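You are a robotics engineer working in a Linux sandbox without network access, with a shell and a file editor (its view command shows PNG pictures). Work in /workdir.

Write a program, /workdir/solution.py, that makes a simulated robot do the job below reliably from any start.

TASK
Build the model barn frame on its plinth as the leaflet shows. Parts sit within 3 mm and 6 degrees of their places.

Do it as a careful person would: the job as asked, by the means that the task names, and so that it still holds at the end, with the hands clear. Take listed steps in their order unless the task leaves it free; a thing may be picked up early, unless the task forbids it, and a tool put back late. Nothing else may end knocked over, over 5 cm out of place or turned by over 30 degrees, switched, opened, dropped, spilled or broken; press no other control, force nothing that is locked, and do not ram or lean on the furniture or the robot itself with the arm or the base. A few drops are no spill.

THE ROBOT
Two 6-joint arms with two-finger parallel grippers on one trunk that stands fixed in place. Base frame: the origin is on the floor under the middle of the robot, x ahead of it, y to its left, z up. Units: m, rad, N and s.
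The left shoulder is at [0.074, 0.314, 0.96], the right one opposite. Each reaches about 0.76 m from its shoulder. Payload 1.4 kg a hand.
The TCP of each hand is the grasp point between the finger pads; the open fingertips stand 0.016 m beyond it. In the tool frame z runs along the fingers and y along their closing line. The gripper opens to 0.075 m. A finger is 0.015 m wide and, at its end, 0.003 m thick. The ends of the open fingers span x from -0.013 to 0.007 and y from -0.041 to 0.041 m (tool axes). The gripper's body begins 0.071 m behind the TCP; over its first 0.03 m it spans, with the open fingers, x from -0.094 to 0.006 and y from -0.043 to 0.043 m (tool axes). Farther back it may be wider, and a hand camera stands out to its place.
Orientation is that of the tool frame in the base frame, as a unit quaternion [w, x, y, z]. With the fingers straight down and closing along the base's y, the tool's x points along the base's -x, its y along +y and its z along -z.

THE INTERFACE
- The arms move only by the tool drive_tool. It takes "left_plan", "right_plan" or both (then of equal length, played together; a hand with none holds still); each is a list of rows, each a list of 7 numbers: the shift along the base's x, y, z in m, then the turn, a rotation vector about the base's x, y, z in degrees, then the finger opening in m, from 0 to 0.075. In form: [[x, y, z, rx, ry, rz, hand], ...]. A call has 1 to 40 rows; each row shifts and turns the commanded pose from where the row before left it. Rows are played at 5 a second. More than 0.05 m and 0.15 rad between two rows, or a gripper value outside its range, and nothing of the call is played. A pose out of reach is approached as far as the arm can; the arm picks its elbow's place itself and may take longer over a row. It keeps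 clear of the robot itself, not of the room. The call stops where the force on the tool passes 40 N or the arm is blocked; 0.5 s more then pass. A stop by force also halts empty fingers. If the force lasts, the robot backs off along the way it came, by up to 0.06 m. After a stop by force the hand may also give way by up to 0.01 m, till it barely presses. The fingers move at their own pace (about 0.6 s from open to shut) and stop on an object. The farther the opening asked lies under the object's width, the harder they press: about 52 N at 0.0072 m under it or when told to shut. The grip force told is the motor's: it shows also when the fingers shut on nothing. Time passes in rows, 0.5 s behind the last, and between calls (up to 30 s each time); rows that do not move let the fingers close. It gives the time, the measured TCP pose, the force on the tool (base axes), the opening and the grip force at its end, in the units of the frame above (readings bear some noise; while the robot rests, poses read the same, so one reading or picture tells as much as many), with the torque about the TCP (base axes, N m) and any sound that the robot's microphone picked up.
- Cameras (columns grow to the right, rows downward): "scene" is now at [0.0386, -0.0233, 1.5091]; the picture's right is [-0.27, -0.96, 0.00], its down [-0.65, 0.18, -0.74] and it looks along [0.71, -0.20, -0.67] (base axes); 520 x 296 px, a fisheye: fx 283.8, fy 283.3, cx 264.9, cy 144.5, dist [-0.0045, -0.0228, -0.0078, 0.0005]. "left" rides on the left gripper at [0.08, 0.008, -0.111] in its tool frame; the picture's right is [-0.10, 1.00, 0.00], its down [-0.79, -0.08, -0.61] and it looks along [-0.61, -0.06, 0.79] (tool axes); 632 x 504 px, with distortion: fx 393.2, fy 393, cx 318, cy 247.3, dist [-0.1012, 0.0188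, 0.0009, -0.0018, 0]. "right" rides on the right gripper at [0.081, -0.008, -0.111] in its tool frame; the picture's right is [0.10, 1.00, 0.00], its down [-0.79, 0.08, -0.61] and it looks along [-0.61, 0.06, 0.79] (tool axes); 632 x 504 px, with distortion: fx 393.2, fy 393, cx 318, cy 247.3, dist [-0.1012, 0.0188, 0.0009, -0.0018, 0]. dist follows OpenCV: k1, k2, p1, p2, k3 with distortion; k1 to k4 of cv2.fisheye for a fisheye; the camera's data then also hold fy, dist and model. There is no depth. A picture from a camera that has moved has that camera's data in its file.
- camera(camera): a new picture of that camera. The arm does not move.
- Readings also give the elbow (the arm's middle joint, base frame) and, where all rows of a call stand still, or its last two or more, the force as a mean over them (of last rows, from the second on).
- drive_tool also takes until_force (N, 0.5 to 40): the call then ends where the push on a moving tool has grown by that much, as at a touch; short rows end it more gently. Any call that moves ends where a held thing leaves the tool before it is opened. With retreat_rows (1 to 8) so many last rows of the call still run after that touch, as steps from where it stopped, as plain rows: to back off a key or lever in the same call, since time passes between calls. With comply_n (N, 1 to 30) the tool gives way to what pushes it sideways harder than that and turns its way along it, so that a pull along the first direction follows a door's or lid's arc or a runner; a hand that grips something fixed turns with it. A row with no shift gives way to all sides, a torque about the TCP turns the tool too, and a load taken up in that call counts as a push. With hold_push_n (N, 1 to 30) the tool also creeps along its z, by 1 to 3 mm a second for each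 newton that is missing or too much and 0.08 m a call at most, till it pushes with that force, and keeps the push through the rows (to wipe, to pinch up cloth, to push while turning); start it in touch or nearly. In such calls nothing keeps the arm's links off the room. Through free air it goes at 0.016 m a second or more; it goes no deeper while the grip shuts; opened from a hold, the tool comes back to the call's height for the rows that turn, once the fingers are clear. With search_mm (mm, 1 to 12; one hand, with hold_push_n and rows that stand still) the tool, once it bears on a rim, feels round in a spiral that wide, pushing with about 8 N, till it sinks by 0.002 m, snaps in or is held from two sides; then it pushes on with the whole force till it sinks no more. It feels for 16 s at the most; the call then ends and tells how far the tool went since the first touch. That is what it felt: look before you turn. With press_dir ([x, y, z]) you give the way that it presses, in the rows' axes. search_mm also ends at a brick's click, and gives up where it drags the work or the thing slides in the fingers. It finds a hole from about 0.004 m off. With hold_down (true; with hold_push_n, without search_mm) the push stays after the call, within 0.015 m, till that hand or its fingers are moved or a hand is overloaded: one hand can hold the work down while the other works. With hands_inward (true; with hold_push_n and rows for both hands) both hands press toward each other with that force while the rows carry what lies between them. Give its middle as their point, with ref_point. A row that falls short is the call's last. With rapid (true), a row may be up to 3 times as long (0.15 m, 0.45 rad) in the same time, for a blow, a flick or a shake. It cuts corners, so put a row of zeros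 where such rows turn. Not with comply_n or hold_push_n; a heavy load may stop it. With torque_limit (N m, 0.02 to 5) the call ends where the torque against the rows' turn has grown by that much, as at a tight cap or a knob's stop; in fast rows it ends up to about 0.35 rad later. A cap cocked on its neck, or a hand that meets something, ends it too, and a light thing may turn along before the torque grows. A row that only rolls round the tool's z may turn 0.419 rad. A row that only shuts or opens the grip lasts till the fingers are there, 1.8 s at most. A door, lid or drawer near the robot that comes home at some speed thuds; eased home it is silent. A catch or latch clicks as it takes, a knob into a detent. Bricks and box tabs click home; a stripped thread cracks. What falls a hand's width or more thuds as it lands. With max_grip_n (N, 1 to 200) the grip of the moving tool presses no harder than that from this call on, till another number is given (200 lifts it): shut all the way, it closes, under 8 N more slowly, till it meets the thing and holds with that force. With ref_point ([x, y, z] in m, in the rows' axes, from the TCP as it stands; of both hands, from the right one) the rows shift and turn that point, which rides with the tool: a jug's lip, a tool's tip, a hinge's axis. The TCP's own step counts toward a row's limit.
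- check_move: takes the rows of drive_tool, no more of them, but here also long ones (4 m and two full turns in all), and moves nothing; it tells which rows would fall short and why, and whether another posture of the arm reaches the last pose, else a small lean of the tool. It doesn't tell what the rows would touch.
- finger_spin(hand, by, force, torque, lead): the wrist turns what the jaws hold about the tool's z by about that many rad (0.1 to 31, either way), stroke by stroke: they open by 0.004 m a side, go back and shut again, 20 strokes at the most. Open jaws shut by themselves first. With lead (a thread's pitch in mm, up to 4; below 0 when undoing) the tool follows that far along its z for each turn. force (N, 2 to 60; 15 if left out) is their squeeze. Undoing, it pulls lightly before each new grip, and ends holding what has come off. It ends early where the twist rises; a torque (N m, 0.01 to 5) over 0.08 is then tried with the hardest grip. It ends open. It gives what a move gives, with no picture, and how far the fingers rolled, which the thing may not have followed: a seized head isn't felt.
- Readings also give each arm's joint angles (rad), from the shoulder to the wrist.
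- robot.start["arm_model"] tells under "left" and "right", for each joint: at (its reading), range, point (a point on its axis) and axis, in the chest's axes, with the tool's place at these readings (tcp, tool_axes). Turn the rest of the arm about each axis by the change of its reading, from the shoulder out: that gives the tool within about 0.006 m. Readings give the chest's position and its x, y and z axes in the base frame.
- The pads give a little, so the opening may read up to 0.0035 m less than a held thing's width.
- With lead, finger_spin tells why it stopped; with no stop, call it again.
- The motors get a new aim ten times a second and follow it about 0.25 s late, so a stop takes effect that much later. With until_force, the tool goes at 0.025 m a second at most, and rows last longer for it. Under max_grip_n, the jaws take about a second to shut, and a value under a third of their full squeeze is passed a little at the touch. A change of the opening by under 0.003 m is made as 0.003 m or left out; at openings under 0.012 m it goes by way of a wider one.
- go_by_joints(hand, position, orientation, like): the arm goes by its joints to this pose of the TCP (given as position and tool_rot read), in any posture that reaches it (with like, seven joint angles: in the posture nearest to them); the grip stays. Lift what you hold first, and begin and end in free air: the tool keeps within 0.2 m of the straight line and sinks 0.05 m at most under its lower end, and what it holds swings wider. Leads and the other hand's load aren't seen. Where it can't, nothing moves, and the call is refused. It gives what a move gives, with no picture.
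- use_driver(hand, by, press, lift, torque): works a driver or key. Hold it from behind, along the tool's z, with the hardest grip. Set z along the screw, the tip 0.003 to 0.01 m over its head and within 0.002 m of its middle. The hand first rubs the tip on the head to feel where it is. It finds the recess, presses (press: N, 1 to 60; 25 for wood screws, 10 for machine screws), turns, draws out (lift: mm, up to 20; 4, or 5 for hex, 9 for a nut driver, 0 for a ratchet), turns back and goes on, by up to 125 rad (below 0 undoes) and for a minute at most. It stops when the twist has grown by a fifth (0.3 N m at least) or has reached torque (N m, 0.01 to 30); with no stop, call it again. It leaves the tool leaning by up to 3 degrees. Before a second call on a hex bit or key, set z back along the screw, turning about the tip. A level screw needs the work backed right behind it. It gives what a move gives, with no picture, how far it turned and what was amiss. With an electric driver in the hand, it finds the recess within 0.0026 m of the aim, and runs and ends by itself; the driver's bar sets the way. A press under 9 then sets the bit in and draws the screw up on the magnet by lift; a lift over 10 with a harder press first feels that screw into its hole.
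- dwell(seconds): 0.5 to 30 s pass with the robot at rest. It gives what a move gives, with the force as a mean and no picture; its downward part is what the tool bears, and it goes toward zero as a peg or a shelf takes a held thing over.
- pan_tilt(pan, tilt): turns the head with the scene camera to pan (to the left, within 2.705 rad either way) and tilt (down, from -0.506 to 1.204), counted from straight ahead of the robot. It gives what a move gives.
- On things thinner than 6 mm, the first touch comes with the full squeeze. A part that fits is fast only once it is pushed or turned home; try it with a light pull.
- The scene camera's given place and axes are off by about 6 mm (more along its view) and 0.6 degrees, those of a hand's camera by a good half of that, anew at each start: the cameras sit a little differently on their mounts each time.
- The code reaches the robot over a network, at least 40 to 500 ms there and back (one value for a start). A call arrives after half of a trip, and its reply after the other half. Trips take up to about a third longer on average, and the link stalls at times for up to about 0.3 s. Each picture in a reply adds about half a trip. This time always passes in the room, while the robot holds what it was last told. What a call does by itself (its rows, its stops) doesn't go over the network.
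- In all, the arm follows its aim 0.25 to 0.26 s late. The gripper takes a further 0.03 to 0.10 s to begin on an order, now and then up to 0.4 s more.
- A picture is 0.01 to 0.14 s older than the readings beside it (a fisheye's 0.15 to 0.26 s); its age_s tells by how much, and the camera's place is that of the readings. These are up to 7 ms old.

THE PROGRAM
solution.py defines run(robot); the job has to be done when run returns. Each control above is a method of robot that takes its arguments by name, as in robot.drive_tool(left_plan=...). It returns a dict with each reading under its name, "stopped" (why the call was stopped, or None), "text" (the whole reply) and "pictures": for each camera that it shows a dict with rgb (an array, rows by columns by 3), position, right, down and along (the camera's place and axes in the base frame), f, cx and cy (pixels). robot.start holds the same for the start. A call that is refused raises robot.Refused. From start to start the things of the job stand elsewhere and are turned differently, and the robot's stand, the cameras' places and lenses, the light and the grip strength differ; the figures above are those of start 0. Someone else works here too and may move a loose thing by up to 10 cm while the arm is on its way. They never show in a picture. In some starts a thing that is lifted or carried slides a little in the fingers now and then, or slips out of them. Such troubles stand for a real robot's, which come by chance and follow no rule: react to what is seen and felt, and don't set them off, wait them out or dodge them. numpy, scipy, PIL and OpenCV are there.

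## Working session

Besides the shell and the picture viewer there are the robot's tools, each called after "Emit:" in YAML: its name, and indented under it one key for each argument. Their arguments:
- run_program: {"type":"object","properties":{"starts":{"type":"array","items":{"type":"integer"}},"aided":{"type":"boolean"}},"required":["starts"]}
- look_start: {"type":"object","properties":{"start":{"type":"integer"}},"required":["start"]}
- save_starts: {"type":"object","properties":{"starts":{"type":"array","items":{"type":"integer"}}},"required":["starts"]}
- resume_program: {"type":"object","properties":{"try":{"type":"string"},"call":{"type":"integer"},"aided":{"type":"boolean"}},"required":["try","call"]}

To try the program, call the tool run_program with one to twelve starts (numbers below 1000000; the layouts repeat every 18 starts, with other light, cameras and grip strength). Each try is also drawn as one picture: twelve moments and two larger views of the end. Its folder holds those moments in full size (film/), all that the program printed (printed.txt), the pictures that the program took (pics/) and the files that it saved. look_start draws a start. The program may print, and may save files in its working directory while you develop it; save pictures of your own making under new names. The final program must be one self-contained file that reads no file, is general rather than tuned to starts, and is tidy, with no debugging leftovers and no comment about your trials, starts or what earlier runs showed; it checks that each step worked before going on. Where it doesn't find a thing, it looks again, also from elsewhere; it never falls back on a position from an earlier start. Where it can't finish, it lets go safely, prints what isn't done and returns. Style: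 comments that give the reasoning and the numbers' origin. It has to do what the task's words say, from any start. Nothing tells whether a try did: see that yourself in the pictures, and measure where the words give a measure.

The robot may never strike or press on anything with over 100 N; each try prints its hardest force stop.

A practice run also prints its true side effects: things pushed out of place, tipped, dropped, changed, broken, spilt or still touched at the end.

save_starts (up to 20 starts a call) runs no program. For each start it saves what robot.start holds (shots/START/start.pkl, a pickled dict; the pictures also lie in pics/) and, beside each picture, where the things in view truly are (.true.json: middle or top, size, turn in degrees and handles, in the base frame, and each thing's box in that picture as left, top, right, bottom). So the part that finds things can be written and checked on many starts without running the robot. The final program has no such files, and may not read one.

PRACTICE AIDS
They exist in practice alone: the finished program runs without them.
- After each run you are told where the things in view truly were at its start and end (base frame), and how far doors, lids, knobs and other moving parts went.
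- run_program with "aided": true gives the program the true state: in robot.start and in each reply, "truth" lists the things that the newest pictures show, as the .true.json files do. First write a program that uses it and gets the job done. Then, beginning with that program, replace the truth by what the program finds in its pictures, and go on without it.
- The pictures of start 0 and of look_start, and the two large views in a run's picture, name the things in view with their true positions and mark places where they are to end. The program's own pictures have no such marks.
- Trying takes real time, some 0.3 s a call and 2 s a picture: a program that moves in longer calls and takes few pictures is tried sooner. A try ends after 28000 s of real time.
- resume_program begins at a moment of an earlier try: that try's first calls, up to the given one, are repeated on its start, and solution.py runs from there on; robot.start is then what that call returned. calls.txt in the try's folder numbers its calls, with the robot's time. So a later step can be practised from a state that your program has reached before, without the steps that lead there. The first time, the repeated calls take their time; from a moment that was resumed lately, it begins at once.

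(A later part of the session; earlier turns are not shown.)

Emit:
run_program:
  starts: [0,1,3,4,9,10,14,16,17,18,19,21]
  aided: true

```text
start 0: the program ran to its end; ended at 391 s after 179 calls; force stops 0; side effects: barn plate is still touched; picture: runs/013_start0/film.png
truly, at the start (base frame, m): barn plinth middle [0.561, 0.108, 0.755], turned -97.0 degrees; barn post middle [0.433, 0.42, 0.805], turned -90.0 degrees; barn post middle [0.433, 0.365, 0.805], turned -90.0 degrees; barn post middle [0.432, 0.31, 0.805], turned -90.0 degrees; barn post middle [0.481, 0.419, 0.805], turned -90.0 degrees; barn post middle [0.481, 0.364, 0.805], turned -90.0 degrees; barn post middle [0.48, 0.309, 0.805], turned -90.0 degrees; wall plate middle [0.547, -0.069, 0.762], turned -4.0 degrees; wall plate middle [0.544, -0.113, 0.762], turned -4.0 degrees; roof truss middle [0.545, 0.364, 0.782], turned -90.0 degrees; roof truss middle [0.6, 0.364, 0.782], turned -90.0 degrees; roof truss middle [0.655, 0.364, 0.782], turned -90.0 degrees; roof purlin middle [0.542, -0.155, 0.765], turned -4.0 degrees; roof purlin middle [0.539, -0.195, 0.765], turned -4.0 degrees; ridge beam middle [0.536, -0.235, 0.768], turned -4.0 degrees; roof lantern middle [0.404, -0.279, 0.772], turned 14.0 degrees
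truly, at the end (base frame, m): barn plinth middle [0.425, 0.107, 0.755], turned -90.0 degrees; barn post middle [0.377, 0.012, 0.811], turned -90.0 degrees; barn post middle [0.473, 0.108, 0.811], turned -90.0 degrees; barn post middle [0.473, 0.012, 0.811], turned -90.0 degrees; barn post middle [0.377, 0.204, 0.812], turned -90.0 degrees; barn post middle [0.377, 0.108, 0.811], turned -90.0 degrees; barn post middle [0.473, 0.203, 0.811], turned -90.0 degrees; wall plate middle [0.547, -0.069, 0.762], turned -4.0 degrees; wall plate middle [0.543, -0.114, 0.795], turned -4.0 degrees; roof truss middle [0.545, 0.364, 0.782], turned -90.0 degrees; roof truss middle [0.6, 0.364, 0.782], turned -90.0 degrees; roof truss middle [0.655, 0.364, 0.782], turned -90.0 degrees; roof purlin middle [0.542, -0.155, 0.765], turned -4.0 degrees; roof purlin middle [0.539, -0.195, 0.765], turned -4.0 degrees; ridge beam middle [0.536, -0.235, 0.768], turned -4.0 degrees; roof lantern middle [0.404, -0.279, 0.772], turned 14.0 degrees
122 l put   d[-0.  -0.6 -0.1] err[-1.2 -0.   0.5][-0.   0.6 -0.3] slip[ 0.8  0.1 -0.1][-0.1  0.5  0.1] post:130/0.81 low 
125 l put   d[-0.3 -0.7 -0.2] SET[ 0.1 -0.9  0.3][-0.4 -0.  -0.2] post:129/0.70 low 
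plan post left 10.5 pitch 10.0 heading -0.0
127 l reach d[ 0.2 -1.3 -0.3] err[-1.1  3.9 90.4][ 0.  -0.1  0.5] post:116/0.67 low 
130 l reach d[-0.1  0.1 -0. ] err[-0.  -1.  48.6][ 0.1 -0.1 -0.3] post:129/0.73 low 
132 l reach d[-0.1 -0.2  0. ] err[-0.1 -0.1 -0.2][-0.3 -0.  -0.1] post:141/0.71 low 
135 l pick  d[-0.4 -0.6  0.4] slip[ 0.4  0.6 -0.1][-0.4 -0.1  0.2] post:156/0.77 low 
137 l put   d[ 0.7  0.2 -0.2] err[ 0.7 -0.6 51.3][-0.  0.  0.] slip[ 0.  -0.  -0.2][ 0.1 -0.1  0.1] post:157/0.82 low 
140 l put   d[-0.3 -0.3  0.3] err[ 0.2  0.9 22.4][-0.2 -0.  -0.1] slip[ 0.  -0.  -0.1][ 0.  -0.   0.1] post:157/0.79 low 
142 l put   d[-0.6  0.5 -0.1] err[-0.8  0.2  0.6][-0.4  0.4 -0.2] slip[ 0.5 -0.1 -0.1][0.1 0.3 0.1] post:138/0.75 low 
145 l put   d[-0.  -1.1  0.1] SET[-0.2 -0.8  0.3][-0.3 -0.  -0.3] post:130/0.75 low 
plan post left 10.5 pitch 10.0 heading -0.0
147 l reach d[-0.1 -0.9 -0.6] err[-0.7  0.2 86.6][-0.   0.3  0.4] post:115/0.59 low 
150 l reach d[-0.1 -0.4 -0.4] err[-0.3 -0.9 48. ][ 0. -0. -0.] post:129/0.61 low 
152 l reach d[-0.1 -0.5 -0.3] err[0.3 0.1 0.2][-0.  -0.2  0.1] post:141/0.60 low 
155 l pick  d[-0.6  0.2 -0.1] slip[0.2 0.  0.1][ 0.  -0.2  0.2] post:158/0.67 low 
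157 l put   d[ 0.2 -0.4  0.4] err[ 1.  -0.8 54.7][-0.1  0.  -0.4] slip[ 0.   0.  -0.1][-0.  -0.1  0. ] post:158/0.80 low 
160 l put   d[-0.1  0.6 -0.1] err[-0.5 -0.2 21.6][ 0.1  0.1 -0.2] slip[ 0. -0. -0.][ 0.  -0.   0.1] post:158/0.79 low 
162 l put   d[-0.2 -0.2 -0. ] err[-0.8  0.2  0.4][ 0.1  0.4 -0.3] slip[ 0.5  0.1 -0.1][-0.   0.3  0.1] post:141/0.77 low 
165 l put   d[0.2 0.2 0.1] SET[-0.2 -0.8  0.2][-0.2  0.1 -0.2] post:134/0.70 low 
plan plate right 13.3 pitch 30.0 heading 90.0
168 r reach d[-2.6 -3.5  1.2] err[-5.  -1.9 51.3][0.7 0.3 1.1] plate:189/0.92 low 
171 r reach d[0.1 0.9 0.1] err[-2.5  0.9  9.8][-0.1  0.4  0.1] plate:217/0.89 low plin:51/0.36
174 r reach d[-0.3  0.7  0.3] err[ 0.6  0.9 14.4][-0.  -0.3 -0.1] plate:207/0.89 low plin:45/0.32
176 r reach d[-0.3 -0.5 -0.6] err[ 0.8 -0.2  0.3][ 0.2 -0.1 -0. ] plate:215/0.86 low 
179 r pick  d[-0.4  0.5 -0.6] slip[-0.8 -0.1 -0.2][ 0.5 -0.1  0.2] plate:160/0.78 low plin:61/0.42
FAIL Setback('there is no free path') ['run', 'build', 'put', 'travel', 'drive', 'route']
cpu 24.414718073000003 calls 179 pics 64
END

start 1: the program ran to its end; ended at 719 s after 342 calls; force stops 0; side effects: barn purlin is still touched; picture: runs/013_start1/film.png
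truly, at the start (base frame, m): barn plinth middle [0.419, 0.022, 0.755], turned -99.0 degrees; barn post middle [0.278, 0.315, 0.805], turned -90.0 degrees; barn post middle [0.278, 0.26, 0.805], turned -90.0 degrees; barn post middle [0.278, 0.205, 0.805], turned -90.0 degrees; barn post middle [0.326, 0.315, 0.805], turned -90.0 degrees; barn post middle [0.326, 0.26, 0.805], turned -90.0 degrees; barn post middle [0.326, 0.205, 0.805], turned -90.0 degrees; wall plate middle [0.402, -0.168, 0.762], turned 3.0 degrees; wall plate middle [0.404, -0.212, 0.762], turned 3.0 degrees; roof truss middle [0.39, 0.26, 0.782], turned -90.0 degrees; roof truss middle [0.445, 0.26, 0.782], turned -90.0 degrees; roof truss middle [0.5, 0.26, 0.782], turned -90.0 degrees; roof purlin middle [0.406, -0.254, 0.765], turned 3.0 degrees; roof purlin middle [0.408, -0.294, 0.765], turned 3.0 degrees; ridge beam middle [0.41, -0.335, 0.768], turned 3.0 degrees; roof lantern middle [0.383, -0.393, 0.772], turned -163.0 degrees
truly, at the end (base frame, m): barn plinth middle [0.419, 0.022, 0.755], turned -99.0 degrees; barn post middle [0.466, 0.014, 0.811], turned -99.0 degrees; barn post middle [0.356, -0.065, 0.811], turned -9.0 degrees; barn post middle [0.482, 0.109, 0.811], turned -99.0 degrees; barn post middle [0.372, 0.03, 0.811], turned -99.0 degrees; barn post middle [0.387, 0.124, 0.811], turned -99.0 degrees; wall plate middle [0.371, 0.03, 0.855], turned 81.0 degrees; wall plate middle [0.466, 0.014, 0.855], turned 81.0 degrees; roof truss middle [0.403, -0.073, 0.894], turned 170.0 degrees; roof truss middle [0.418, 0.022, 0.894], turned 170.0 degrees; roof truss middle [0.435, 0.117, 0.894], turned 170.0 degrees; roof purlin middle [0.406, -0.254, 0.765], turned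 3.0 degrees; roof purlin middle [0.456, 0.017, 0.906], turned 80.0 degrees; ridge beam middle [0.41, -0.335, 0.768], turned 3.0 degrees; roof lantern middle [0.383, -0.393, 0.772], turned -163.0 degrees; leaflet middle [0.693, 0.022, 0.873], turned -89.0 degrees
] slip[-0.  0.  0.][-0. -0. -0.] truss:532/0.71 low 
293 l put   d[-0.3 -0.3  0.6] err[ 0.1 -0.1 -0.1][-0.4 -0.1  0.1] slip[-0.2  0.1  0.1][-0.1 -0.1 -0.1] truss:537/0.72 low 
296 l put   d[ 0.1 -0.1  0.7] SET[ 0.   0.2 -0.1][0.1 0.  0.2] truss:528/0.75 low 
plan purlin right 11.6 pitch 30.0 heading 81.0
299 r reach d[-0.3 -0.9  0.9] err[-2.6 -0.3 56.5][ 0.4  0.8 -0.1] purlin:130/0.84 low 
302 r reach d[ 0.  -0.4  0.4] err[-2.2 -0.6 16.6][ 0.   0.3 -0.3] purlin:146/0.76 low 
305 r reach d[-0.6 -0.3 -0.2] err[ 0.7 -0.  17.3][-0.2 -0.1 -0.2] purlin:143/0.73 low 
307 r reach d[-0.3 -0.2  0.1] err[-1.  -0.7  0.4][0.1 0.2 0.2] purlin:150/0.75 low 
310 r pick  d[-0.  -0.1  0.2] slip[-0.1 -0.6  0.2][-1.1 -0.4 -0.7] purlin:100/0.21 low purl:100/0.21
BADFIT 312 r put   d[ 0.6 -1.4 -0.1] err[-0.1  1.9 43.1][-0.1 -0.3  0.5] slip[-0.  -0.  -0.1][-0.   0.   0.1] purlin:102/0.33 low purl:102/0.33
BADFIT 315 r put   d[-0.2  0.2  0.8] err[-0.1  0.1 17.2][ 0.1 -0.2  0.3] slip[ 0. -0.  0.][-0.  -0.1  0. ] purlin:100/0.34 low purl:100/0.34
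BADFIT 317 r put   d[-0.9 -1.9 -0.1] err[ 0.5  0.6 11.4][ 2.4 -1.   0.8] slip[ 0.1 -0.1  0.7][-0.2 -1.  -0.2] purlin:100/0.33 low rack:249/0.38 purl:100/0.33
BADFIT 321 r put   d[ 1.3 -0.1  0.9] err[ 0.3  1.4 16.8][ 0.1 -0.1  0.3] slip[ 0. -0.  0.][ 0.  0. -0.] purlin:102/0.32 low purl:102/0.32
BADFIT 324 r put   d[-0.1  0.1 -0.1] err[-0.  -0.6 16.9][ 0.1  0.1 -0.2] slip[ 0. -0.  0.][ 0. -0. -0.] purlin:101/0.30 low purl:101/0.30
BADFIT 326 r put   d[ 0.  -1.5  0.9] err[ 1.1  0.9 10.8][ 2.9 -1.3  0.3] slip[ 0.3 -0.1  1. ][ 0.2 -1.6 -0.4] purlin:100/0.33 low trus:244/0.40 purl:100/0.33
BADFIT 330 r put   d[ 0.1 -0.1 -0.1] err[ 0.3 -0.5 16.3][ 0.3 -0.4  0.5] slip[ 0.1 -0.   0.2][ 0.2 -0.4 -0.1] purlin:98/0.34 low purl:98/0.34
BADFIT 333 r put   d[ 0.1 -0.   0.3] err[-0.3 -0.1 16.2][ 0.3 -0.1 -0. ] slip[ 0.  -0.   0.1][ 0.  -0.1 -0. ] purlin:97/0.34 low purl:97/0.34
BADFIT 335 r put   d[ 0.2 -1.8  0.1] err[ 1.1  1.  10.1][ 3.3 -1.1  0.1] slip[ 0.2 -0.   1.3][-0.2 -1.8  0. ] purlin:104/0.37 low plin:78/0.43 trus:258/0.43 purl:104/0.37
BADFIT 339 r put   d[0.3 0.1 0.5] err[ 0.4 -0.5 15.4][-0.2 -0.5  0.2] slip[ 0.2 -0.1  0. ][ 0.2  0.3 -0.1] purlin:100/0.35 low purl:100/0.35
BADFIT 341 r put   d[ 0.3 -1.9  0.1] err[ 1.   0.1 10.1][ 2.2 -0.8  0. ] slip[0.2 0.  0.9][-0.2 -1.2  0.1] purlin:104/0.39 low plin:81/0.45 trus:261/0.38 purl:104/0.39
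FAIL Setback('the purlin does not go home') ['run', 'build', 'put']
cpu 44.88473699 calls 342 pics 127
END

start 3: the program ran to its end; ended at 115 s after 60 calls; force stops 0; side effects: barn post is still touched; picture: runs/013_start3/film.png
truly, at the start (base frame, m): barn plinth middle [0.559, 0.012, 0.755], turned -76.0 degrees; barn post middle [0.437, 0.327, 0.805], turned -93.0 degrees; barn post middle [0.434, 0.272, 0.805], turned -93.0 degrees; barn post middle [0.431, 0.217, 0.805], turned -93.0 degrees; barn post middle [0.485, 0.325, 0.805], turned -93.0 degrees; barn post middle [0.482, 0.27, 0.805], turned -93.0 degrees; barn post middle [0.479, 0.215, 0.805], turned -93.0 degrees; wall plate middle [0.54, -0.164, 0.762], turned 0.0 degrees; wall plate middle [0.54, -0.208, 0.762], turned 0.0 degrees; roof truss middle [0.546, 0.266, 0.782], turned -93.0 degrees; roof truss middle [0.601, 0.263, 0.782], turned -93.0 degrees; roof truss middle [0.656, 0.26, 0.782], turned -93.0 degrees; roof purlin middle [0.54, -0.25, 0.765], turned 0.0 degrees; roof purlin middle [0.54, -0.29, 0.765], turned 0.0 degrees; ridge beam middle [0.54, -0.331, 0.768], turned 0.0 degrees; roof lantern middle [0.569, -0.403, 0.772], turned -96.0 degrees
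truly, at the end (base frame, m): barn plinth middle [0.433, -0.007, 0.755], turned -90.0 degrees; barn post middle [0.437, 0.327, 0.805], turned -93.0 degrees; barn post middle [0.481, -0.104, 0.823], turned -90.0 degrees; barn post middle [0.485, 0.325, 0.805], turned -93.0 degrees; wall plate middle [0.54, -0.164, 0.762], turned 0.0 degrees; wall plate middle [0.54, -0.208, 0.762], turned 0.0 degrees; roof truss middle [0.546, 0.266, 0.782], turned -93.0 degrees; roof truss middle [0.601, 0.263, 0.782], turned -93.0 degrees; roof truss middle [0.656, 0.26, 0.782], turned -93.0 degrees; roof purlin middle [0.54, -0.25, 0.765], turned 0.0 degrees; roof purlin middle [0.54, -0.29, 0.765], turned 0.0 degrees; ridge beam middle [0.54, -0.331, 0.768], turned 0.0 degrees; roof lantern middle [0.569, -0.403, 0.772], turned -96.0 degrees; beam board middle [0.54, -0.275, 0.748], turned -90.0 degrees; leaflet middle [0.818, -0.012, 0.873], turned -93.0 degrees; post and truss board middle [0.546, 0.266, 0.752], turned -93.0 degrees
plinth [559.  12.] -76.0 79.03943687524439 [(array([425. ,  -4.8]), -90, np.float64(24.8)), (array([425. ,  10.2]), -90, np.float64(24.9)), (array([425. ,  25.2]), -90, np.float64(25.3))] 307
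  6 r reach d[-2.2 -6.6 -2.9] err[-3.4 -3.6 46.7][-3.7  1.7  3.7] plinth:1508/0.63 low 
  9 r reach d[-0.   1.1 -0.1] err[-1.8  0.9 10.7][-0.5  0.3  0.2] plinth:1346/0.62 low 
 12 r reach d[-0.6  0.7  0.1] err[ 1.5  0.5 12.8][ 0.3 -0.3 -0.1] plinth:1383/0.62 low 
 15 r reach d[-0.2  0.5  0.4] err[-2.6 -0.8  7.4][-0.4  0.3 -0. ] plinth:1320/0.63 low 
 17 r reach d[ 0.6 -0.2  0.1] err[ 0.2 -1.6 -0.8][-0.   0.4  0. ] plinth:1286/0.62 low 
 34 r bring d[-0.4 -0.1 -0.9] low plin:1533/0.65 rack:296/0.84 tray:359/0.66 post:43/0.78 trus:231/0.79 trus:279/0.74 trus:191/0.66 plat:277/0.87 plat:237/0.89 purl:147/0.81 purl:60/0.86 fing:70/0.86
plinth [432.5  -8.2] -90.24465812616187 14.957192403958075 [(array([425. ,  -5.1]), -90, np.float64(22.5)), (array([425. ,   9.9]), -90, np.float64(22.8))] 306
plan post left 12.5 pitch 40.0 heading -0.0
 37 l reach d[-2.7 -1.7 13.2] err[ -4.9  -1.4 100. ][ 3.6 -4.6 -2.5] post:65/0.57 low 
 40 l reach d[-0.9 -0.3 -0.8] err[-1.3 -0.  44.1][0.1 0.2 0.4] post:130/0.76 low 
 42 l reach d[ 0.1 -0.1  0.7] err[-0.9 -0.8  0.5][-0.2  0.2 -0.1] post:137/0.74 low 
 45 l pick  d[-0.1  0.6 -0.3] slip[-0.2  0.7  0.1][-0.3 -0.1  0.3] post:142/0.70 low 
 48 l put   d[-1.3  0.4 -4.6] err[-4.   0.3 45.6][ 0.4  0.4 -0.6] slip[ 0.  -0.1 -0. ][0.1 0.1 0. ] post:135/0.81 low 
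 51 l put   d[-0.9 -2.2  0.2] err[ 0.4 -0.9 20.5][-0.2  0.1 -0.2] slip[ 0.  -0.1  0. ][ 0.  0. -0.] post:135/0.81 low 
 54 l put   d[ 0.1  0.7 -0.8] err[-0.6  0.8 19.5][ 0.2 -0.1 -0.1] slip[-0. -0.  0.][ 0.  0. -0.] post:135/0.78 low 
 57 l put   d[-0.6 -0.8  0.1] err[ 0.4 -0.2 21. ][-0.3 -0.1  0.2] slip[-0. -0.  0.][ 0.  0. -0.] post:134/0.79 low 
 59 l put   d[0.6 0.6 0.7] err[ 0.8 -1.  12. ][ 0.   0.4 -0.6] slip[ 0.9  0.1 -0.8][-0.   0.8  0. ] post:126/0.86 low 
FAIL Refused('row 1 steps farther than a row can; nothing moved') ['run', 'build', 'put', 'line', 'move', 'send', 'call', 'call', '_answer']
cpu 6.758292608 calls 59 pics 16
END

start 4: the program ran to its end; ended at 859 s after 419 calls; force stops 0; side effects: none; picture: runs/013_start4/film.png
truly, at the start (base frame, m): barn plinth middle [0.481, 0.158, 0.755], turned -86.0 degrees; barn post middle [0.335, 0.469, 0.805], turned -90.0 degrees; barn post middle [0.335, 0.414, 0.805], turned -90.0 degrees; barn post middle [0.335, 0.359, 0.805], turned -90.0 degrees; barn post middle [0.383, 0.469, 0.805], turned -90.0 degrees; barn post middle [0.383, 0.414, 0.805], turned -90.0 degrees; barn post middle [0.383, 0.359, 0.805], turned -90.0 degrees; wall plate middle [0.446, -0.015, 0.762], turned 5.0 degrees; wall plate middle [0.45, -0.059, 0.762], turned 5.0 degrees; roof truss middle [0.447, 0.414, 0.782], turned -90.0 degrees; roof truss middle [0.502, 0.414, 0.782], turned -90.0 degrees; roof truss middle [0.557, 0.414, 0.782], turned -90.0 degrees; roof purlin middle [0.454, -0.101, 0.765], turned 5.0 degrees; roof purlin middle [0.457, -0.14, 0.765], turned 5.0 degrees; ridge beam middle [0.461, -0.181, 0.768], turned 5.0 degrees; roof lantern middle [0.432, -0.223, 0.772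], turned -100.0 degrees
truly, at the end (base frame, m): barn plinth middle [0.339, 0.148, 0.755], turned -89.0 degrees; barn post middle [0.292, 0.052, 0.811], turned -179.0 degrees; barn post middle [0.387, 0.149, 0.811], turned 91.0 degrees; barn post middle [0.388, 0.053, 0.811], turned 90.0 degrees; barn post middle [0.29, 0.244, 0.811], turned 91.0 degrees; barn post middle [0.291, 0.148, 0.811], turned 91.0 degrees; barn post middle [0.386, 0.245, 0.811], turned 90.0 degrees; wall plate middle [0.387, 0.149, 0.855], turned -89.0 degrees; wall plate middle [0.291, 0.147, 0.855], turned -89.0 degrees; roof truss middle [0.34, 0.052, 0.894], turned -179.0 degrees; roof truss middle [0.339, 0.149, 0.894], turned -180.0 degrees; roof truss middle [0.338, 0.244, 0.894], turned -179.0 degrees; roof purlin middle [0.301, 0.149, 0.902], turned 91.0 degrees; roof purlin middle [0.377, 0.148, 0.902], turned 91.0 degrees; ridge beam middle [0.339, 0.147, 0.931], turned 91.0 degrees; roof lantern middle [0.339, 0.147, 0.957], turned -90.0 degrees
] err[0.1 0.5 0.3][-0.1  0.2  0. ] slip[-0.2 -0.1 -0.3][-0.4  0.3 -0.1] purlin:105/0.81 low plin:111/0.28 rack:151/0.36
361 r put   d[-0.2 -0.2  0.3] SET[-0.5  0.1 -0.2][0.1 0.2 0.1] purlin:138/0.81 low 
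plan ridge right 12.4 pitch 40.0 heading 91.0
364 r reach d[0.7 0.3 0.6] err[ 0.2  0.9 56.3][-0.2  0.3  0. ] ridge:138/0.73 low 
367 r reach d[ 0.5 -0.3  0.3] err[-1.6  1.  18.7][ 0.2 -0.1  0. ] ridge:153/0.78 low 
370 r reach d[ 0.5 -0.   0.8] err[ 1.5  0.1 18.5][-0.  -0.2  0.1] ridge:152/0.78 low 
372 r reach d[-0.8 -0.7 -1.1] err[-0.3 -0.7 -0.6][-0.2  0.2  0.1] ridge:148/0.78 low 
375 r pick  d[ 0.2  0.4 -0.2] slip[-0.2  0.   0.3][ 0.6 -0.1 -0.1] ridge:129/0.81 low 
378 r put   d[ 1.3 -0.7  0.2] err[ 0.1 -0.1 42. ][-0.7 -0.1 -0.2] slip[-0.  -0.   0.1][ 0.   0.1 -0. ] ridge:122/0.80 low 
381 r put   d[-0.2  0.1 -0.1] err[ 0.4  0.2 13.9][-0.4 -0.2 -0.5] slip[-0. -0.  0.][-0.  0. -0.] ridge:122/0.81 low 
384 r put   d[-0.4  0.3  0.2] err[ 0.6 -0.9 16.2][ 0.  -0.1  0.3] slip[-0.  0.  0.][-0.  0. -0.] ridge:109/0.78 low 
387 r put   d[ 0.1 -0.3 -0.4] err[ 0.3 -0.1 15.6][-0.2  0.2  0.2] slip[-0.  0.  0.][-0.  0.  0.] ridge:111/0.77 low 
389 r put   d[-0.1 -0.1 -0.3] err[-0.  -0.5  0.2][ 0.  -0.2  0.3] slip[ 0.1 -0.  -0. ][ 0.   0.2 -0.2] ridge:120/0.83 low 
392 r put   d[-0.2 -0.3 -0.2] SET[ 0.8  0.  -0.5][0.1 0.2 0.1] ridge:137/0.85 low 
plan lantern right 12.4 pitch 40.0 heading 91.0
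394 r reach d[ 1.1 -1.5  0.6] err[ 3.4 -2.  68.9][-0.  -1.  -0.2] lantern:217/0.77 low 
397 r reach d[ 0.5 -0.3  0.2] err[ 1.2  0.  28.2][-0.2 -0.5  0.2] lantern:232/0.69 low 
399 r reach d[ 0.  -0.2  0.2] err[ 0.1 -0.3 -0.5][-0.1 -0.   0.2] lantern:202/0.65 low 
402 r pick  d[0.3 0.2 0.1] slip[-0.7  0.1  0.2][-0.4 -0.5 -0. ] lantern:197/0.65 low 
404 r put   d[ 0.6 -0.6  0.2] err[-0.2 -1.4 47.3][ 0.1 -0.2 -0. ] slip[-0.1  0.   0.1][-0.1 -0.2 -0. ] lantern:197/0.70 low 
407 r put   d[-0.1 -0.   0.2] err[-0.   1.4 16.8][ 0.1  0.3 -0.3] slip[-0.  0. -0.][-0.  -0.1 -0. ] lantern:195/0.68 low 
410 r put   d[ 0.6 -0.1  0. ] err[ 0.6 -0.8 15.5][ 0.2 -0.2  0.2] slip[-0.  0.  0.][-0.  -0.1  0. ] lantern:196/0.67 low 
413 r put   d[ 0.3 -0.3  0.1] err[ 0.1  0.1 16.2][-0.1  0.3 -0.3] slip[-0.  0. -0.][-0.  -0.1  0. ] lantern:197/0.67 low 
415 r put   d[-0.7  0.2  0.4] err[-0.2 -0.4  0.4][ 0.7 -0.1  0.3] slip[-0.1  0.1  0.1][-0.1 -0.2  0. ] lantern:179/0.70 low 
418 r put   d[-0.1 -0.3  0.2] SET[ 0.6 -0.2  0.1][-0.2  0.1  0.1] lantern:228/0.69 low 
cpu 52.422639615 calls 419 pics 153
END

start 9: the program ran to its end; ended at 841 s after 413 calls; force stops 0; side effects: none; picture: runs/013_start9/film.png
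truly, at the start (base frame, m): barn plinth middle [0.477, 0.015, 0.755], turned -91.0 degrees; barn post middle [0.331, 0.309, 0.805], turned -90.0 degrees; barn post middle [0.331, 0.254, 0.805], turned -90.0 degrees; barn post middle [0.331, 0.199, 0.805], turned -90.0 degrees; barn post middle [0.379, 0.309, 0.805], turned -90.0 degrees; barn post middle [0.379, 0.254, 0.805], turned -90.0 degrees; barn post middle [0.379, 0.199, 0.805], turned -90.0 degrees; wall plate middle [0.44, -0.164, 0.762], turned 0.0 degrees; wall plate middle [0.44, -0.208, 0.762], turned 0.0 degrees; roof truss middle [0.443, 0.254, 0.782], turned -90.0 degrees; roof truss middle [0.498, 0.254, 0.782], turned -90.0 degrees; roof truss middle [0.553, 0.254, 0.782], turned -90.0 degrees; roof purlin middle [0.44, -0.25, 0.765], turned 0.0 degrees; roof purlin middle [0.44, -0.29, 0.765], turned 0.0 degrees; ridge beam middle [0.44, -0.331, 0.768], turned 0.0 degrees; roof lantern middle [0.431, -0.382, 0.772], turned 124.0 degrees
truly, at the end (base frame, m): barn plinth middle [0.33, 0.008, 0.755], turned -90.0 degrees; barn post middle [0.283, -0.088, 0.811], turned 180.0 degrees; barn post middle [0.378, 0.008, 0.811], turned -90.0 degrees; barn post middle [0.378, 0.104, 0.811], turned -90.0 degrees; barn post middle [0.282, 0.008, 0.811], turned 0.0 degrees; barn post middle [0.282, 0.104, 0.811], turned -90.0 degrees; wall plate middle [0.283, 0.007, 0.855], turned 90.0 degrees; wall plate middle [0.379, 0.007, 0.855], turned 90.0 degrees; roof truss middle [0.331, -0.088, 0.894], turned 180.0 degrees; roof truss middle [0.331, 0.008, 0.894], turned 180.0 degrees; roof truss middle [0.33, 0.104, 0.894], turned -180.0 degrees; roof purlin middle [0.292, 0.008, 0.902], turned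 90.0 degrees; roof purlin middle [0.369, 0.006, 0.902], turned 90.0 degrees; ridge beam middle [0.331, 0.007, 0.931], turned 90.0 degrees; roof lantern middle [0.33, 0.006, 0.957], turned -90.0 degrees; beam board middle [0.44, -0.275, 0.748], turned -90.0 degrees
r put   d[0.1 0.6 0.6] err[ 0.3  0.  14.9][ 0.3 -0.1  0.1] slip[ 0. -0. -0.][-0.  0. -0.] purlin:102/0.28 low purl:102/0.28
356 r put   d[-0.3 -0.6 -0.7] err[-0.1  0.2 -0.5][0.3 0.8 0.2] slip[ 0.  -0.1  0.5][-0.4 -0.3 -0.2] purlin:103/0.78 low 
359 r put   d[ 0.7  0.4 -0.1] SET[-0.4 -0.1 -0.1][ 0.1 -0.   0.3] purlin:146/0.75 low 
plan ridge right 10.8 pitch 20.0 heading 90.0
361 r reach d[0.5 0.2 0.4] err[-1.  -4.5 60.7][-0.2  0.1 -0.3] ridge:151/0.85 low 
364 r reach d[ 0.1 -0.9 -0.1] err[ 1.6 -0.5 22.6][-0.1 -0.2 -0.1] ridge:164/0.84 low 
367 r reach d[0.3 0.4 0.8] err[ 0.2 -0.9 22. ][ 0.2 -0.4  0.2] ridge:166/0.84 low 
369 r reach d[ 0.2  0.4 -0.2] err[-0.1 -1.  -1.5][0.2 0.1 0.2] ridge:169/0.88 low 
372 r pick  d[-0.2  0.8 -0.4] slip[ 0.1  0.1 -0.7][-0.2  0.   0.3] ridge:129/0.72 low 
374 r put   d[ 0.4 -0.2  0.2] err[-1.8  0.2 44.1][-0.1 -0.   0.2] slip[-0.3 -0.   0.5][ 0.3 -0.1 -0.1] ridge:121/0.76 low 
377 r put   d[ 0.5 -0.1  0. ] err[-0.4  0.8 14.5][-0.5 -0.1  0.2] slip[-0.  -0.   0.1][ 0.1 -0.  -0. ] ridge:119/0.81 low 
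380 r put   d[ 0.1  0.  -0.3] err[ 0.6 -0.6 15.5][-0.  -0.1  0.2] slip[ 0. -0.  0.][ 0.1 -0.  -0. ] ridge:120/0.79 low 
383 r put   d[-0.1 -0.2  0.1] err[ 0.1  0.4 16.3][ 0.1 -0.1 -0. ] slip[-0. -0.  0.][ 0. -0. -0.] ridge:122/0.79 low 
385 r put   d[-0.1  0.3  0.2] err[ 0.2 -0.2 -0.3][ 0.1 -0.3  0.1] slip[-0.  -0.1  0.1][ 0.1  0.1 -0.1] ridge:118/0.82 low 
388 r put   d[ 0.5  0.  -0.1] SET[ 0.5  0.1 -0.2][0.1 0.1 0.1] ridge:144/0.80 low 
plan lantern right 10.9 pitch 20.0 heading 90.0
390 r reach d[1.3 1.8 0.9] err[ 0.5 -2.3 69.6][ 0.1 -0.5 -0.4] lantern:232/0.78 low 
393 r reach d[ 0.2  1.2 -0. ] err[ 0.8 -0.1 27.7][ 0.5 -0.5 -0.1] lantern:237/0.81 low 
395 r reach d[ 0.4  0.7 -0.1] err[ 1.2 -4.4 -0.7][-0.   0.1 -0.5] lantern:237/0.73 low 
398 r pick  d[0.2 0.5 0.3] slip[-0.1  0.2 -0.2][-0.2 -0.1  0.1] lantern:219/0.80 low 
401 r put   d[ 0.5 -0.3 -0.1] err[ 0.5 -1.8 45.3][-0.5 -0.  -0.1] slip[-0.   0.   0.1][ 0.  0. -0.] lantern:218/0.80 low 
404 r put   d[ 0.2 -0.2  0.2] err[ 1.2  0.2 17.4][-0.2 -0.4 -0.3] slip[-0.  0.  0.][-0.  0. -0.] lantern:218/0.79 low 
407 r put   d[-0.1  0.4  0.3] err[ 0.4 -0.6 16.3][-0.   0.1  0.2] slip[-0.  0.  0.][-0.  0. -0.] lantern:219/0.79 low 
409 r put   d[-0.6  0.1  0.5] err[-0.1 -1.   0. ][ 0.4 -0.3  0.3] slip[-0.1  0.   0.1][ 0.  0. -0.] lantern:216/0.78 low 
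412 r put   d[ 0.1  0.5 -0.4] SET[ 1.2 -0.1 -0. ][ 0.1 -0.2  0.2] lantern:233/0.76 low 
cpu 53.487036024000005 calls 413 pics 152
END

start 10: the program ran to its end; ended at 944 s after 443 calls; force stops 0; side effects: none; picture: runs/013_start10/film.png
truly, at the start (base frame, m): barn plinth middle [0.592, 0.012, 0.755], turned -105.0 degrees; barn post middle [0.428, 0.315, 0.805], turned -90.0 degrees; barn post middle [0.428, 0.26, 0.805], turned -90.0 degrees; barn post middle [0.428, 0.205, 0.805], turned -90.0 degrees; barn post middle [0.476, 0.315, 0.805], turned -90.0 degrees; barn post middle [0.476, 0.26, 0.805], turned -90.0 degrees; barn post middle [0.476, 0.205, 0.805], turned -90.0 degrees; wall plate middle [0.54, -0.164, 0.762], turned 0.0 degrees; wall plate middle [0.54, -0.208, 0.762], turned 0.0 degrees; roof truss middle [0.54, 0.26, 0.782], turned -90.0 degrees; roof truss middle [0.595, 0.26, 0.782], turned -90.0 degrees; roof truss middle [0.65, 0.26, 0.782], turned -90.0 degrees; roof purlin middle [0.54, -0.25, 0.765], turned 0.0 degrees; roof purlin middle [0.54, -0.29, 0.765], turned 0.0 degrees; ridge beam middle [0.589, -0.352, 0.759], turned 180.0 degrees; roof lantern middle [0.565, -0.398, 0.772], turned -127.0 degrees
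truly, at the end (base frame, m): barn plinth middle [0.429, -0.009, 0.755], turned -90.0 degrees; barn post middle [0.476, -0.105, 0.811], turned -91.0 degrees; barn post middle [0.477, -0.009, 0.811], turned -91.0 degrees; barn post middle [0.38, -0.104, 0.811], turned 179.0 degrees; barn post middle [0.381, -0.008, 0.811], turned -91.0 degrees; barn post middle [0.381, 0.088, 0.811], turned -90.0 degrees; wall plate middle [0.381, -0.009, 0.855], turned 90.0 degrees; wall plate middle [0.477, -0.009, 0.855], turned 90.0 degrees; roof truss middle [0.428, -0.105, 0.894], turned 179.0 degrees; roof truss middle [0.429, -0.009, 0.894], turned 179.0 degrees; roof truss middle [0.429, 0.088, 0.894], turned 180.0 degrees; roof purlin middle [0.391, -0.009, 0.902], turned 90.0 degrees; roof purlin middle [0.467, -0.01, 0.902], turned 90.0 degrees; ridge beam middle [0.429, -0.009, 0.931], turned -90.0 degrees; roof lantern middle [0.429, -0.009, 0.957], turned -90.0 degrees; beam board middle [0.54, -0.275, 0.748], turned -90.0 degrees
 0.  -0.1 -0. ] purlin:102/0.72 low 
384 r put   d[ 0.4  0.3 -0.1] SET[-0.1 -0.1 -0.2][ 0.1 -0.   0.1] purlin:125/0.80 low post:45/0.35
plan ridge right 11.5 pitch 30.0 heading 89.0
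386 r reach d[ 0.4 -1.3  0.8] err[-1.3 -6.2 58.4][-0.1 -0.  -0.8] ridge:138/0.81 low 
389 r reach d[0.2 1.3 0.3] err[ 1.2 -0.2 21.3][-0.1 -0.2  0.2] ridge:154/0.77 low 
391 r reach d[ 0.1 -0.2 -0. ] err[ 0.7 -0.3  0.4][-0.1 -0.1  0.2] ridge:158/0.80 low 
394 r pick  d[-0.4 -0.2 -0.7] slip[-0.2  0.1 -0.2][ 0.1 -0.   0.1] ridge:132/0.69 low 
396 r put   d[ 0.8 -0.8 -0.2] err[-3.3  1.3 44.2][0.1 0.  0.1] slip[-0.   0.   0.1][-0.  -0.1  0. ] ridge:128/0.70 low 
399 r put   d[-0.4 -0.1 -0.2] err[-2.4  1.9 14.8][-0.1  0.1 -0.1] slip[-0.   0.   0.1][-0. -0.  0.] ridge:122/0.75 low 
402 r put   d[-0.2  0.1  0.1] err[ 0.7 -0.2 16.2][0.1 0.  0.1] slip[-0.   0.   0.1][-0. -0. -0.] ridge:127/0.74 low 
404 r put   d[ 0.1 -0.2  0.1] err[ 0.1 -0.4  0.2][ 0.4 -0.1  0.1] slip[ 0.1 -0.   0. ][-0.  0. -0.] ridge:126/0.70 low 
407 r put   d[-0.8  0.8 -0.3] SET[ 0.7 -0.  -0.1][0.  0.2 0.1] ridge:126/0.79 low 
plan lantern right 11.3 pitch 20.0 heading -1.0
409 r reach d[ 0.8 -0.1  1. ] err[ 0.7 -4.8 69.1][-0.  -0.6 -0.5] lantern:220/0.71 low 
412 r reach d[ 0.4  0.1 -0.3] err[ 1.3  1.1 29.3][ 0.7 -0.4 -0.2] lantern:229/0.77 low 
415 r reach d[0.5 0.4 0.2] err[ 2.  2. 30.][ 0.2 -0.4  0.4] lantern:229/0.77 low 
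418 r reach d[0.5 0.6 0. ] err[ 0.9 -0.2 27.3][ 0.  -0.  -0.1] lantern:229/0.76 low 
420 r reach d[0.5 0.5 0.3] err[-0.9 -0.5  0.4][ 0. -0. -0.] lantern:228/0.72 low fing:70/0.43
423 r pick  d[-0.3 -0.1 -0.2] slip[0.4 0.2 0.1][-0.1  0.4  0.4] lantern:208/0.75 low 
425 r put   d[-1.5  1.8 -1. ] err[-3.   3.  42.5][0.3 0.5 0.1] slip[-0.  -0.   0.1][0.  0.1 0. ] lantern:208/0.67 low 
428 r put   d[-0.8  0.8 -0.1] err[-2.4  1.9 14.9][0.4 0.5 0.1] slip[ 0. -0.  0.][ 0.   0.1 -0. ] lantern:208/0.70 low 
431 r put   d[-0.8  1.4 -0.3] err[-1.5  1.6 15.2][0.6 0.3 0.4] slip[ 0. -0.  0.][0. 0. 0.] lantern:208/0.68 low 
434 r put   d[-0.2  0.5  0.5] err[-1.1  0.8 14.7][-0.1  0.2  0. ] slip[ 0. -0. -0.][ 0.  0. -0.] lantern:208/0.70 low 
437 r put   d[-0.3  0.9 -0.3] err[-1.   0.3 14.2][-0.3 -0.2 -0.1] slip[ 0. -0. -0.][0. 0. 0.] lantern:208/0.68 low 
439 r put   d[-0.7  0.6  0.3] err[-0.1  0.1 -0.1][ 0.4 -0.   0.1] slip[ 0.1  0.  -0.1][-0.   0.2 -0.1] lantern:206/0.69 low 
442 r put   d[-0.9  1.2  0.1] SET[-0.1 -0.2 -0. ][-0.1  0.1  0.1] lantern:229/0.79 low 
cpu 53.794970625000005 calls 443 pics 161
END

start 14: the program ran to its end; ended at 882 s after 433 calls; force stops 0; side effects: none; picture: runs/013_start14/film.png
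truly, at the start (base frame, m): barn plinth middle [0.471, 0.12, 0.755], turned -84.0 degrees; barn post middle [0.328, 0.415, 0.805], turned -90.0 degrees; barn post middle [0.328, 0.36, 0.805], turned -90.0 degrees; barn post middle [0.328, 0.305, 0.805], turned -90.0 degrees; barn post middle [0.376, 0.415, 0.805], turned -90.0 degrees; barn post middle [0.376, 0.36, 0.805], turned -90.0 degrees; barn post middle [0.376, 0.305, 0.805], turned -90.0 degrees; wall plate middle [0.44, -0.064, 0.762], turned 0.0 degrees; wall plate middle [0.44, -0.108, 0.762], turned 0.0 degrees; roof truss middle [0.44, 0.36, 0.782], turned -90.0 degrees; roof truss middle [0.495, 0.36, 0.782], turned -90.0 degrees; roof truss middle [0.55, 0.36, 0.782], turned -90.0 degrees; roof purlin middle [0.44, -0.15, 0.765], turned 0.0 degrees; roof purlin middle [0.44, -0.19, 0.765], turned 0.0 degrees; ridge beam middle [0.44, -0.231, 0.768], turned 0.0 degrees; roof lantern middle [0.491, -0.283, 0.772], turned -153.0 degrees
truly, at the end (base frame, m): barn plinth middle [0.319, 0.095, 0.755], turned -90.0 degrees; barn post middle [0.27, 0.0, 0.811], turned 180.0 degrees; barn post middle [0.367, 0.095, 0.811], turned 90.0 degrees; barn post middle [0.367, -0.001, 0.811], turned -90.0 degrees; barn post middle [0.271, 0.192, 0.811], turned 90.0 degrees; barn post middle [0.271, 0.095, 0.811], turned 90.0 degrees; barn post middle [0.368, 0.191, 0.811], turned 90.0 degrees; wall plate middle [0.271, 0.095, 0.855], turned 90.0 degrees; wall plate middle [0.368, 0.095, 0.855], turned 90.0 degrees; roof truss middle [0.319, 0.0, 0.894], turned 180.0 degrees; roof truss middle [0.319, 0.095, 0.894], turned 180.0 degrees; roof truss middle [0.32, 0.192, 0.894], turned 180.0 degrees; roof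 purlin middle [0.281, 0.095, 0.902], turned 90.0 degrees; roof purlin middle [0.357, 0.096, 0.902], turned 90.0 degrees; ridge beam middle [0.319, 0.094, 0.931], turned 90.0 degrees; roof lantern middle [0.32, 0.095, 0.957], turned -90.0 degrees
0.3 -0.2 -0.1] SET[1.2 0.  0.1][-0.   0.2  0.2] purlin:133/0.76 low 
plan ridge right 11.4 pitch 30.0 heading 90.0
376 r reach d[ 0.7 -0.2  1.2] err[ 0.1 -2.2 60.6][-0.1 -0.   0. ] ridge:139/0.79 low 
379 r reach d[-0.5 -0.6 -0.6] err[-1.   0.6 19. ][ 0.1  0.1 -0.1] ridge:158/0.79 low 
381 r reach d[-0.1 -0.3 -0.1] err[0.3 0.  0.7][ 0.1  0.1 -0.1] ridge:162/0.80 low 
384 r pick  d[0.6 0.5 0.6] slip[ 0.3  0.1 -1.6][-0.5  0.5  0.4] ridge:124/0.68 low 
386 r put   d[ 0.2 -0.1  0.5] err[-3.4 -0.2 44.9][-0.3  0.3  0.3] slip[ 0.1  0.  -0.2][-0.1 -0.   0. ] ridge:120/0.57 low 
389 r put   d[-0.3  0.2 -0.5] err[-0.3 -0.5 15.4][-0.5  0.1 -0.1] slip[ 0.1  0.  -0.2][-0.1  0.   0.1] ridge:126/0.65 low 
391 r put   d[-0.1 -0.6  0.5] err[ 0.  -0.3  1.6][ 1.  -1.2 -0.2] slip[-0.  -0.1  1.3][ 1.1 -0.6 -0.4] ridge:119/0.69 low 
395 r put   d[-0.  -0.1  0.4] err[ 0.8 -0.2 16.5][ 0.2 -0.6  0.5] slip[-0.2 -0.1  0.3][ 0.3  0.  -0.2] ridge:118/0.76 low 
398 r put   d[-0.3  0.5 -0.3] err[-0.7  0.9 15.1][-0.1  0.  -0.3] slip[-0.1 -0.   0.2][ 0.1  0.  -0. ] ridge:118/0.74 low 
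401 r put   d[-0.4 -0.   0.2] err[ 0.4  0.2 15.7][-0.1 -0.3  0.2] slip[-0.1 -0.   0.1][ 0.1  0.  -0. ] ridge:118/0.77 low 
403 r put   d[ 0.4 -0.2  0.3] err[ 0.2  0.  -0.1][ 0.2 -0.4  0.2] slip[-0.1 -0.   0.1][ 0.1  0.  -0.1] ridge:120/0.78 low 
406 r put   d[-0.   0.4  0.8] SET[ 0.1  0.1 -0.2][0.1 0.  0.2] ridge:138/0.76 low 
plan lantern right 11.4 pitch 30.0 heading 90.0
408 r reach d[ 0.3 -1.4  0.2] err[ 1.4 -4.3 68.8][-0.8 -0.2 -0.5] lantern:236/0.72 low 
411 r reach d[-0.1 -0.9  0.4] err[ 0.3 -1.8 29. ][-0.3 -0.4 -0. ] lantern:236/0.66 low 
414 r reach d[ 0.1 -0.9  0.4] err[-0.1 -0.1 27.3][-0.1  0.1 -0. ] lantern:235/0.67 low 
416 r reach d[-0.4 -0.5 -0.2] err[ 0.1  0.1 -0. ][0.1 0.2 0. ] lantern:236/0.70 low 
419 r pick  d[ 0.5 -1.1  0.5] slip[ 0.4 -0.1  0. ][ 0.2  0.2 -0.3] lantern:215/0.65 low 
421 r put   d[ 1.1 -0.9  0.2] err[-6.1  3.8 44.4][0.  0.3 0.7] slip[ 0.  0. -0.][ 0.   0.1 -0. ] lantern:211/0.71 low 
424 r put   d[-0.9  0.1  0.1] err[-0.9  1.  15.9][ 0.2  0.1 -0.1] slip[ 0.1 -0.  -0.1][0.  0.1 0. ] lantern:212/0.71 low 
427 r put   d[ 0.2 -0.   0.3] err[ 0.  -0.8 16.6][-0.  -0.2  0.2] slip[ 0.1  0.  -0.1][0. 0. 0.] lantern:211/0.71 low 
429 r put   d[-0.3 -0.   0. ] err[ 0.3 -0.4  0.1][ 0.2 -0.5  0. ] slip[ 0.2  0.  -0.2][0.1 0.2 0.2] lantern:210/0.71 low 
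432 r put   d[ 0.  -0.2  0.6] SET[ 0.4  0.4 -0. ][ 0.2 -0.2 -0.1] lantern:233/0.70 low 
cpu 53.798371734999996 calls 433 pics 158
END

start 16: the program ran to its end; ended at 797 s after 411 calls; force stops 0; side effects: none; picture: runs/013_start16/film.png
truly, at the start (base frame, m): barn plinth middle [0.494, 0.166, 0.755], turned -98.0 degrees; barn post middle [0.328, 0.465, 0.805], turned -90.0 degrees; barn post middle [0.328, 0.41, 0.805], turned -90.0 degrees; barn post middle [0.328, 0.355, 0.805], turned -90.0 degrees; barn post middle [0.376, 0.465, 0.805], turned -90.0 degrees; barn post middle [0.376, 0.41, 0.805], turned -90.0 degrees; barn post middle [0.376, 0.355, 0.805], turned -90.0 degrees; wall plate middle [0.422, -0.011, 0.762], turned -2.0 degrees; wall plate middle [0.421, -0.055, 0.762], turned -2.0 degrees; roof truss middle [0.44, 0.41, 0.782], turned -90.0 degrees; roof truss middle [0.495, 0.41, 0.782], turned -90.0 degrees; roof truss middle [0.55, 0.41, 0.782], turned -90.0 degrees; roof purlin middle [0.419, -0.097, 0.765], turned -2.0 degrees; roof purlin middle [0.418, -0.137, 0.765], turned -2.0 degrees; ridge beam middle [0.436, -0.262, 0.751], turned 178.0 degrees; roof lantern middle [0.477, -0.223, 0.772], turned 144.0 degrees
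truly, at the end (base frame, m): barn plinth middle [0.341, 0.163, 0.755], turned -98.0 degrees; barn post middle [0.402, 0.251, 0.811], turned 82.0 degrees; barn post middle [0.389, 0.157, 0.811], turned 82.0 degrees; barn post middle [0.376, 0.061, 0.811], turned 82.0 degrees; barn post middle [0.306, 0.265, 0.811], turned 172.0 degrees; barn post middle [0.293, 0.17, 0.811], turned 82.0 degrees; barn post middle [0.28, 0.074, 0.811], turned 83.0 degrees; wall plate middle [0.389, 0.156, 0.855], turned -98.0 degrees; wall plate middle [0.294, 0.17, 0.855], turned -98.0 degrees; roof truss middle [0.328, 0.068, 0.894], turned 172.0 degrees; roof truss middle [0.341, 0.164, 0.894], turned 172.0 degrees; roof truss middle [0.354, 0.257, 0.894], turned 172.0 degrees; roof purlin middle [0.379, 0.159, 0.902], turned -98.0 degrees; roof purlin middle [0.304, 0.169, 0.902], turned 82.0 degrees; ridge beam middle [0.436, -0.262, 0.751], turned 178.0 degrees; roof lantern middle [0.477, -0.223, 0.772], turned 144.0 degrees
0.6  3.9][-0.5 -0.1 -0.1] purlin:151/0.70 low 
355 l pick  d[-1.2 -0.7 -1. ] slip[-0.3  0.  -0.4][ 0.  -0.1 -0.1] purlin:99/0.73 low 
358 l put   d[0.8 0.8 0. ] err[ 2.9  1.8 48. ][-0.  -0.7  0.2] slip[0.1 0.  0.4][-0.1 -0.2  0.1] purlin:101/0.69 low lant:149/0.41
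361 l put   d[0.8 0.  0.3] err[ 2.1 -1.  15.8][-0.1 -0.3 -0.4] slip[0.1 0.  0.3][-0.1 -0.1  0.1] purlin:101/0.70 low lant:165/0.41
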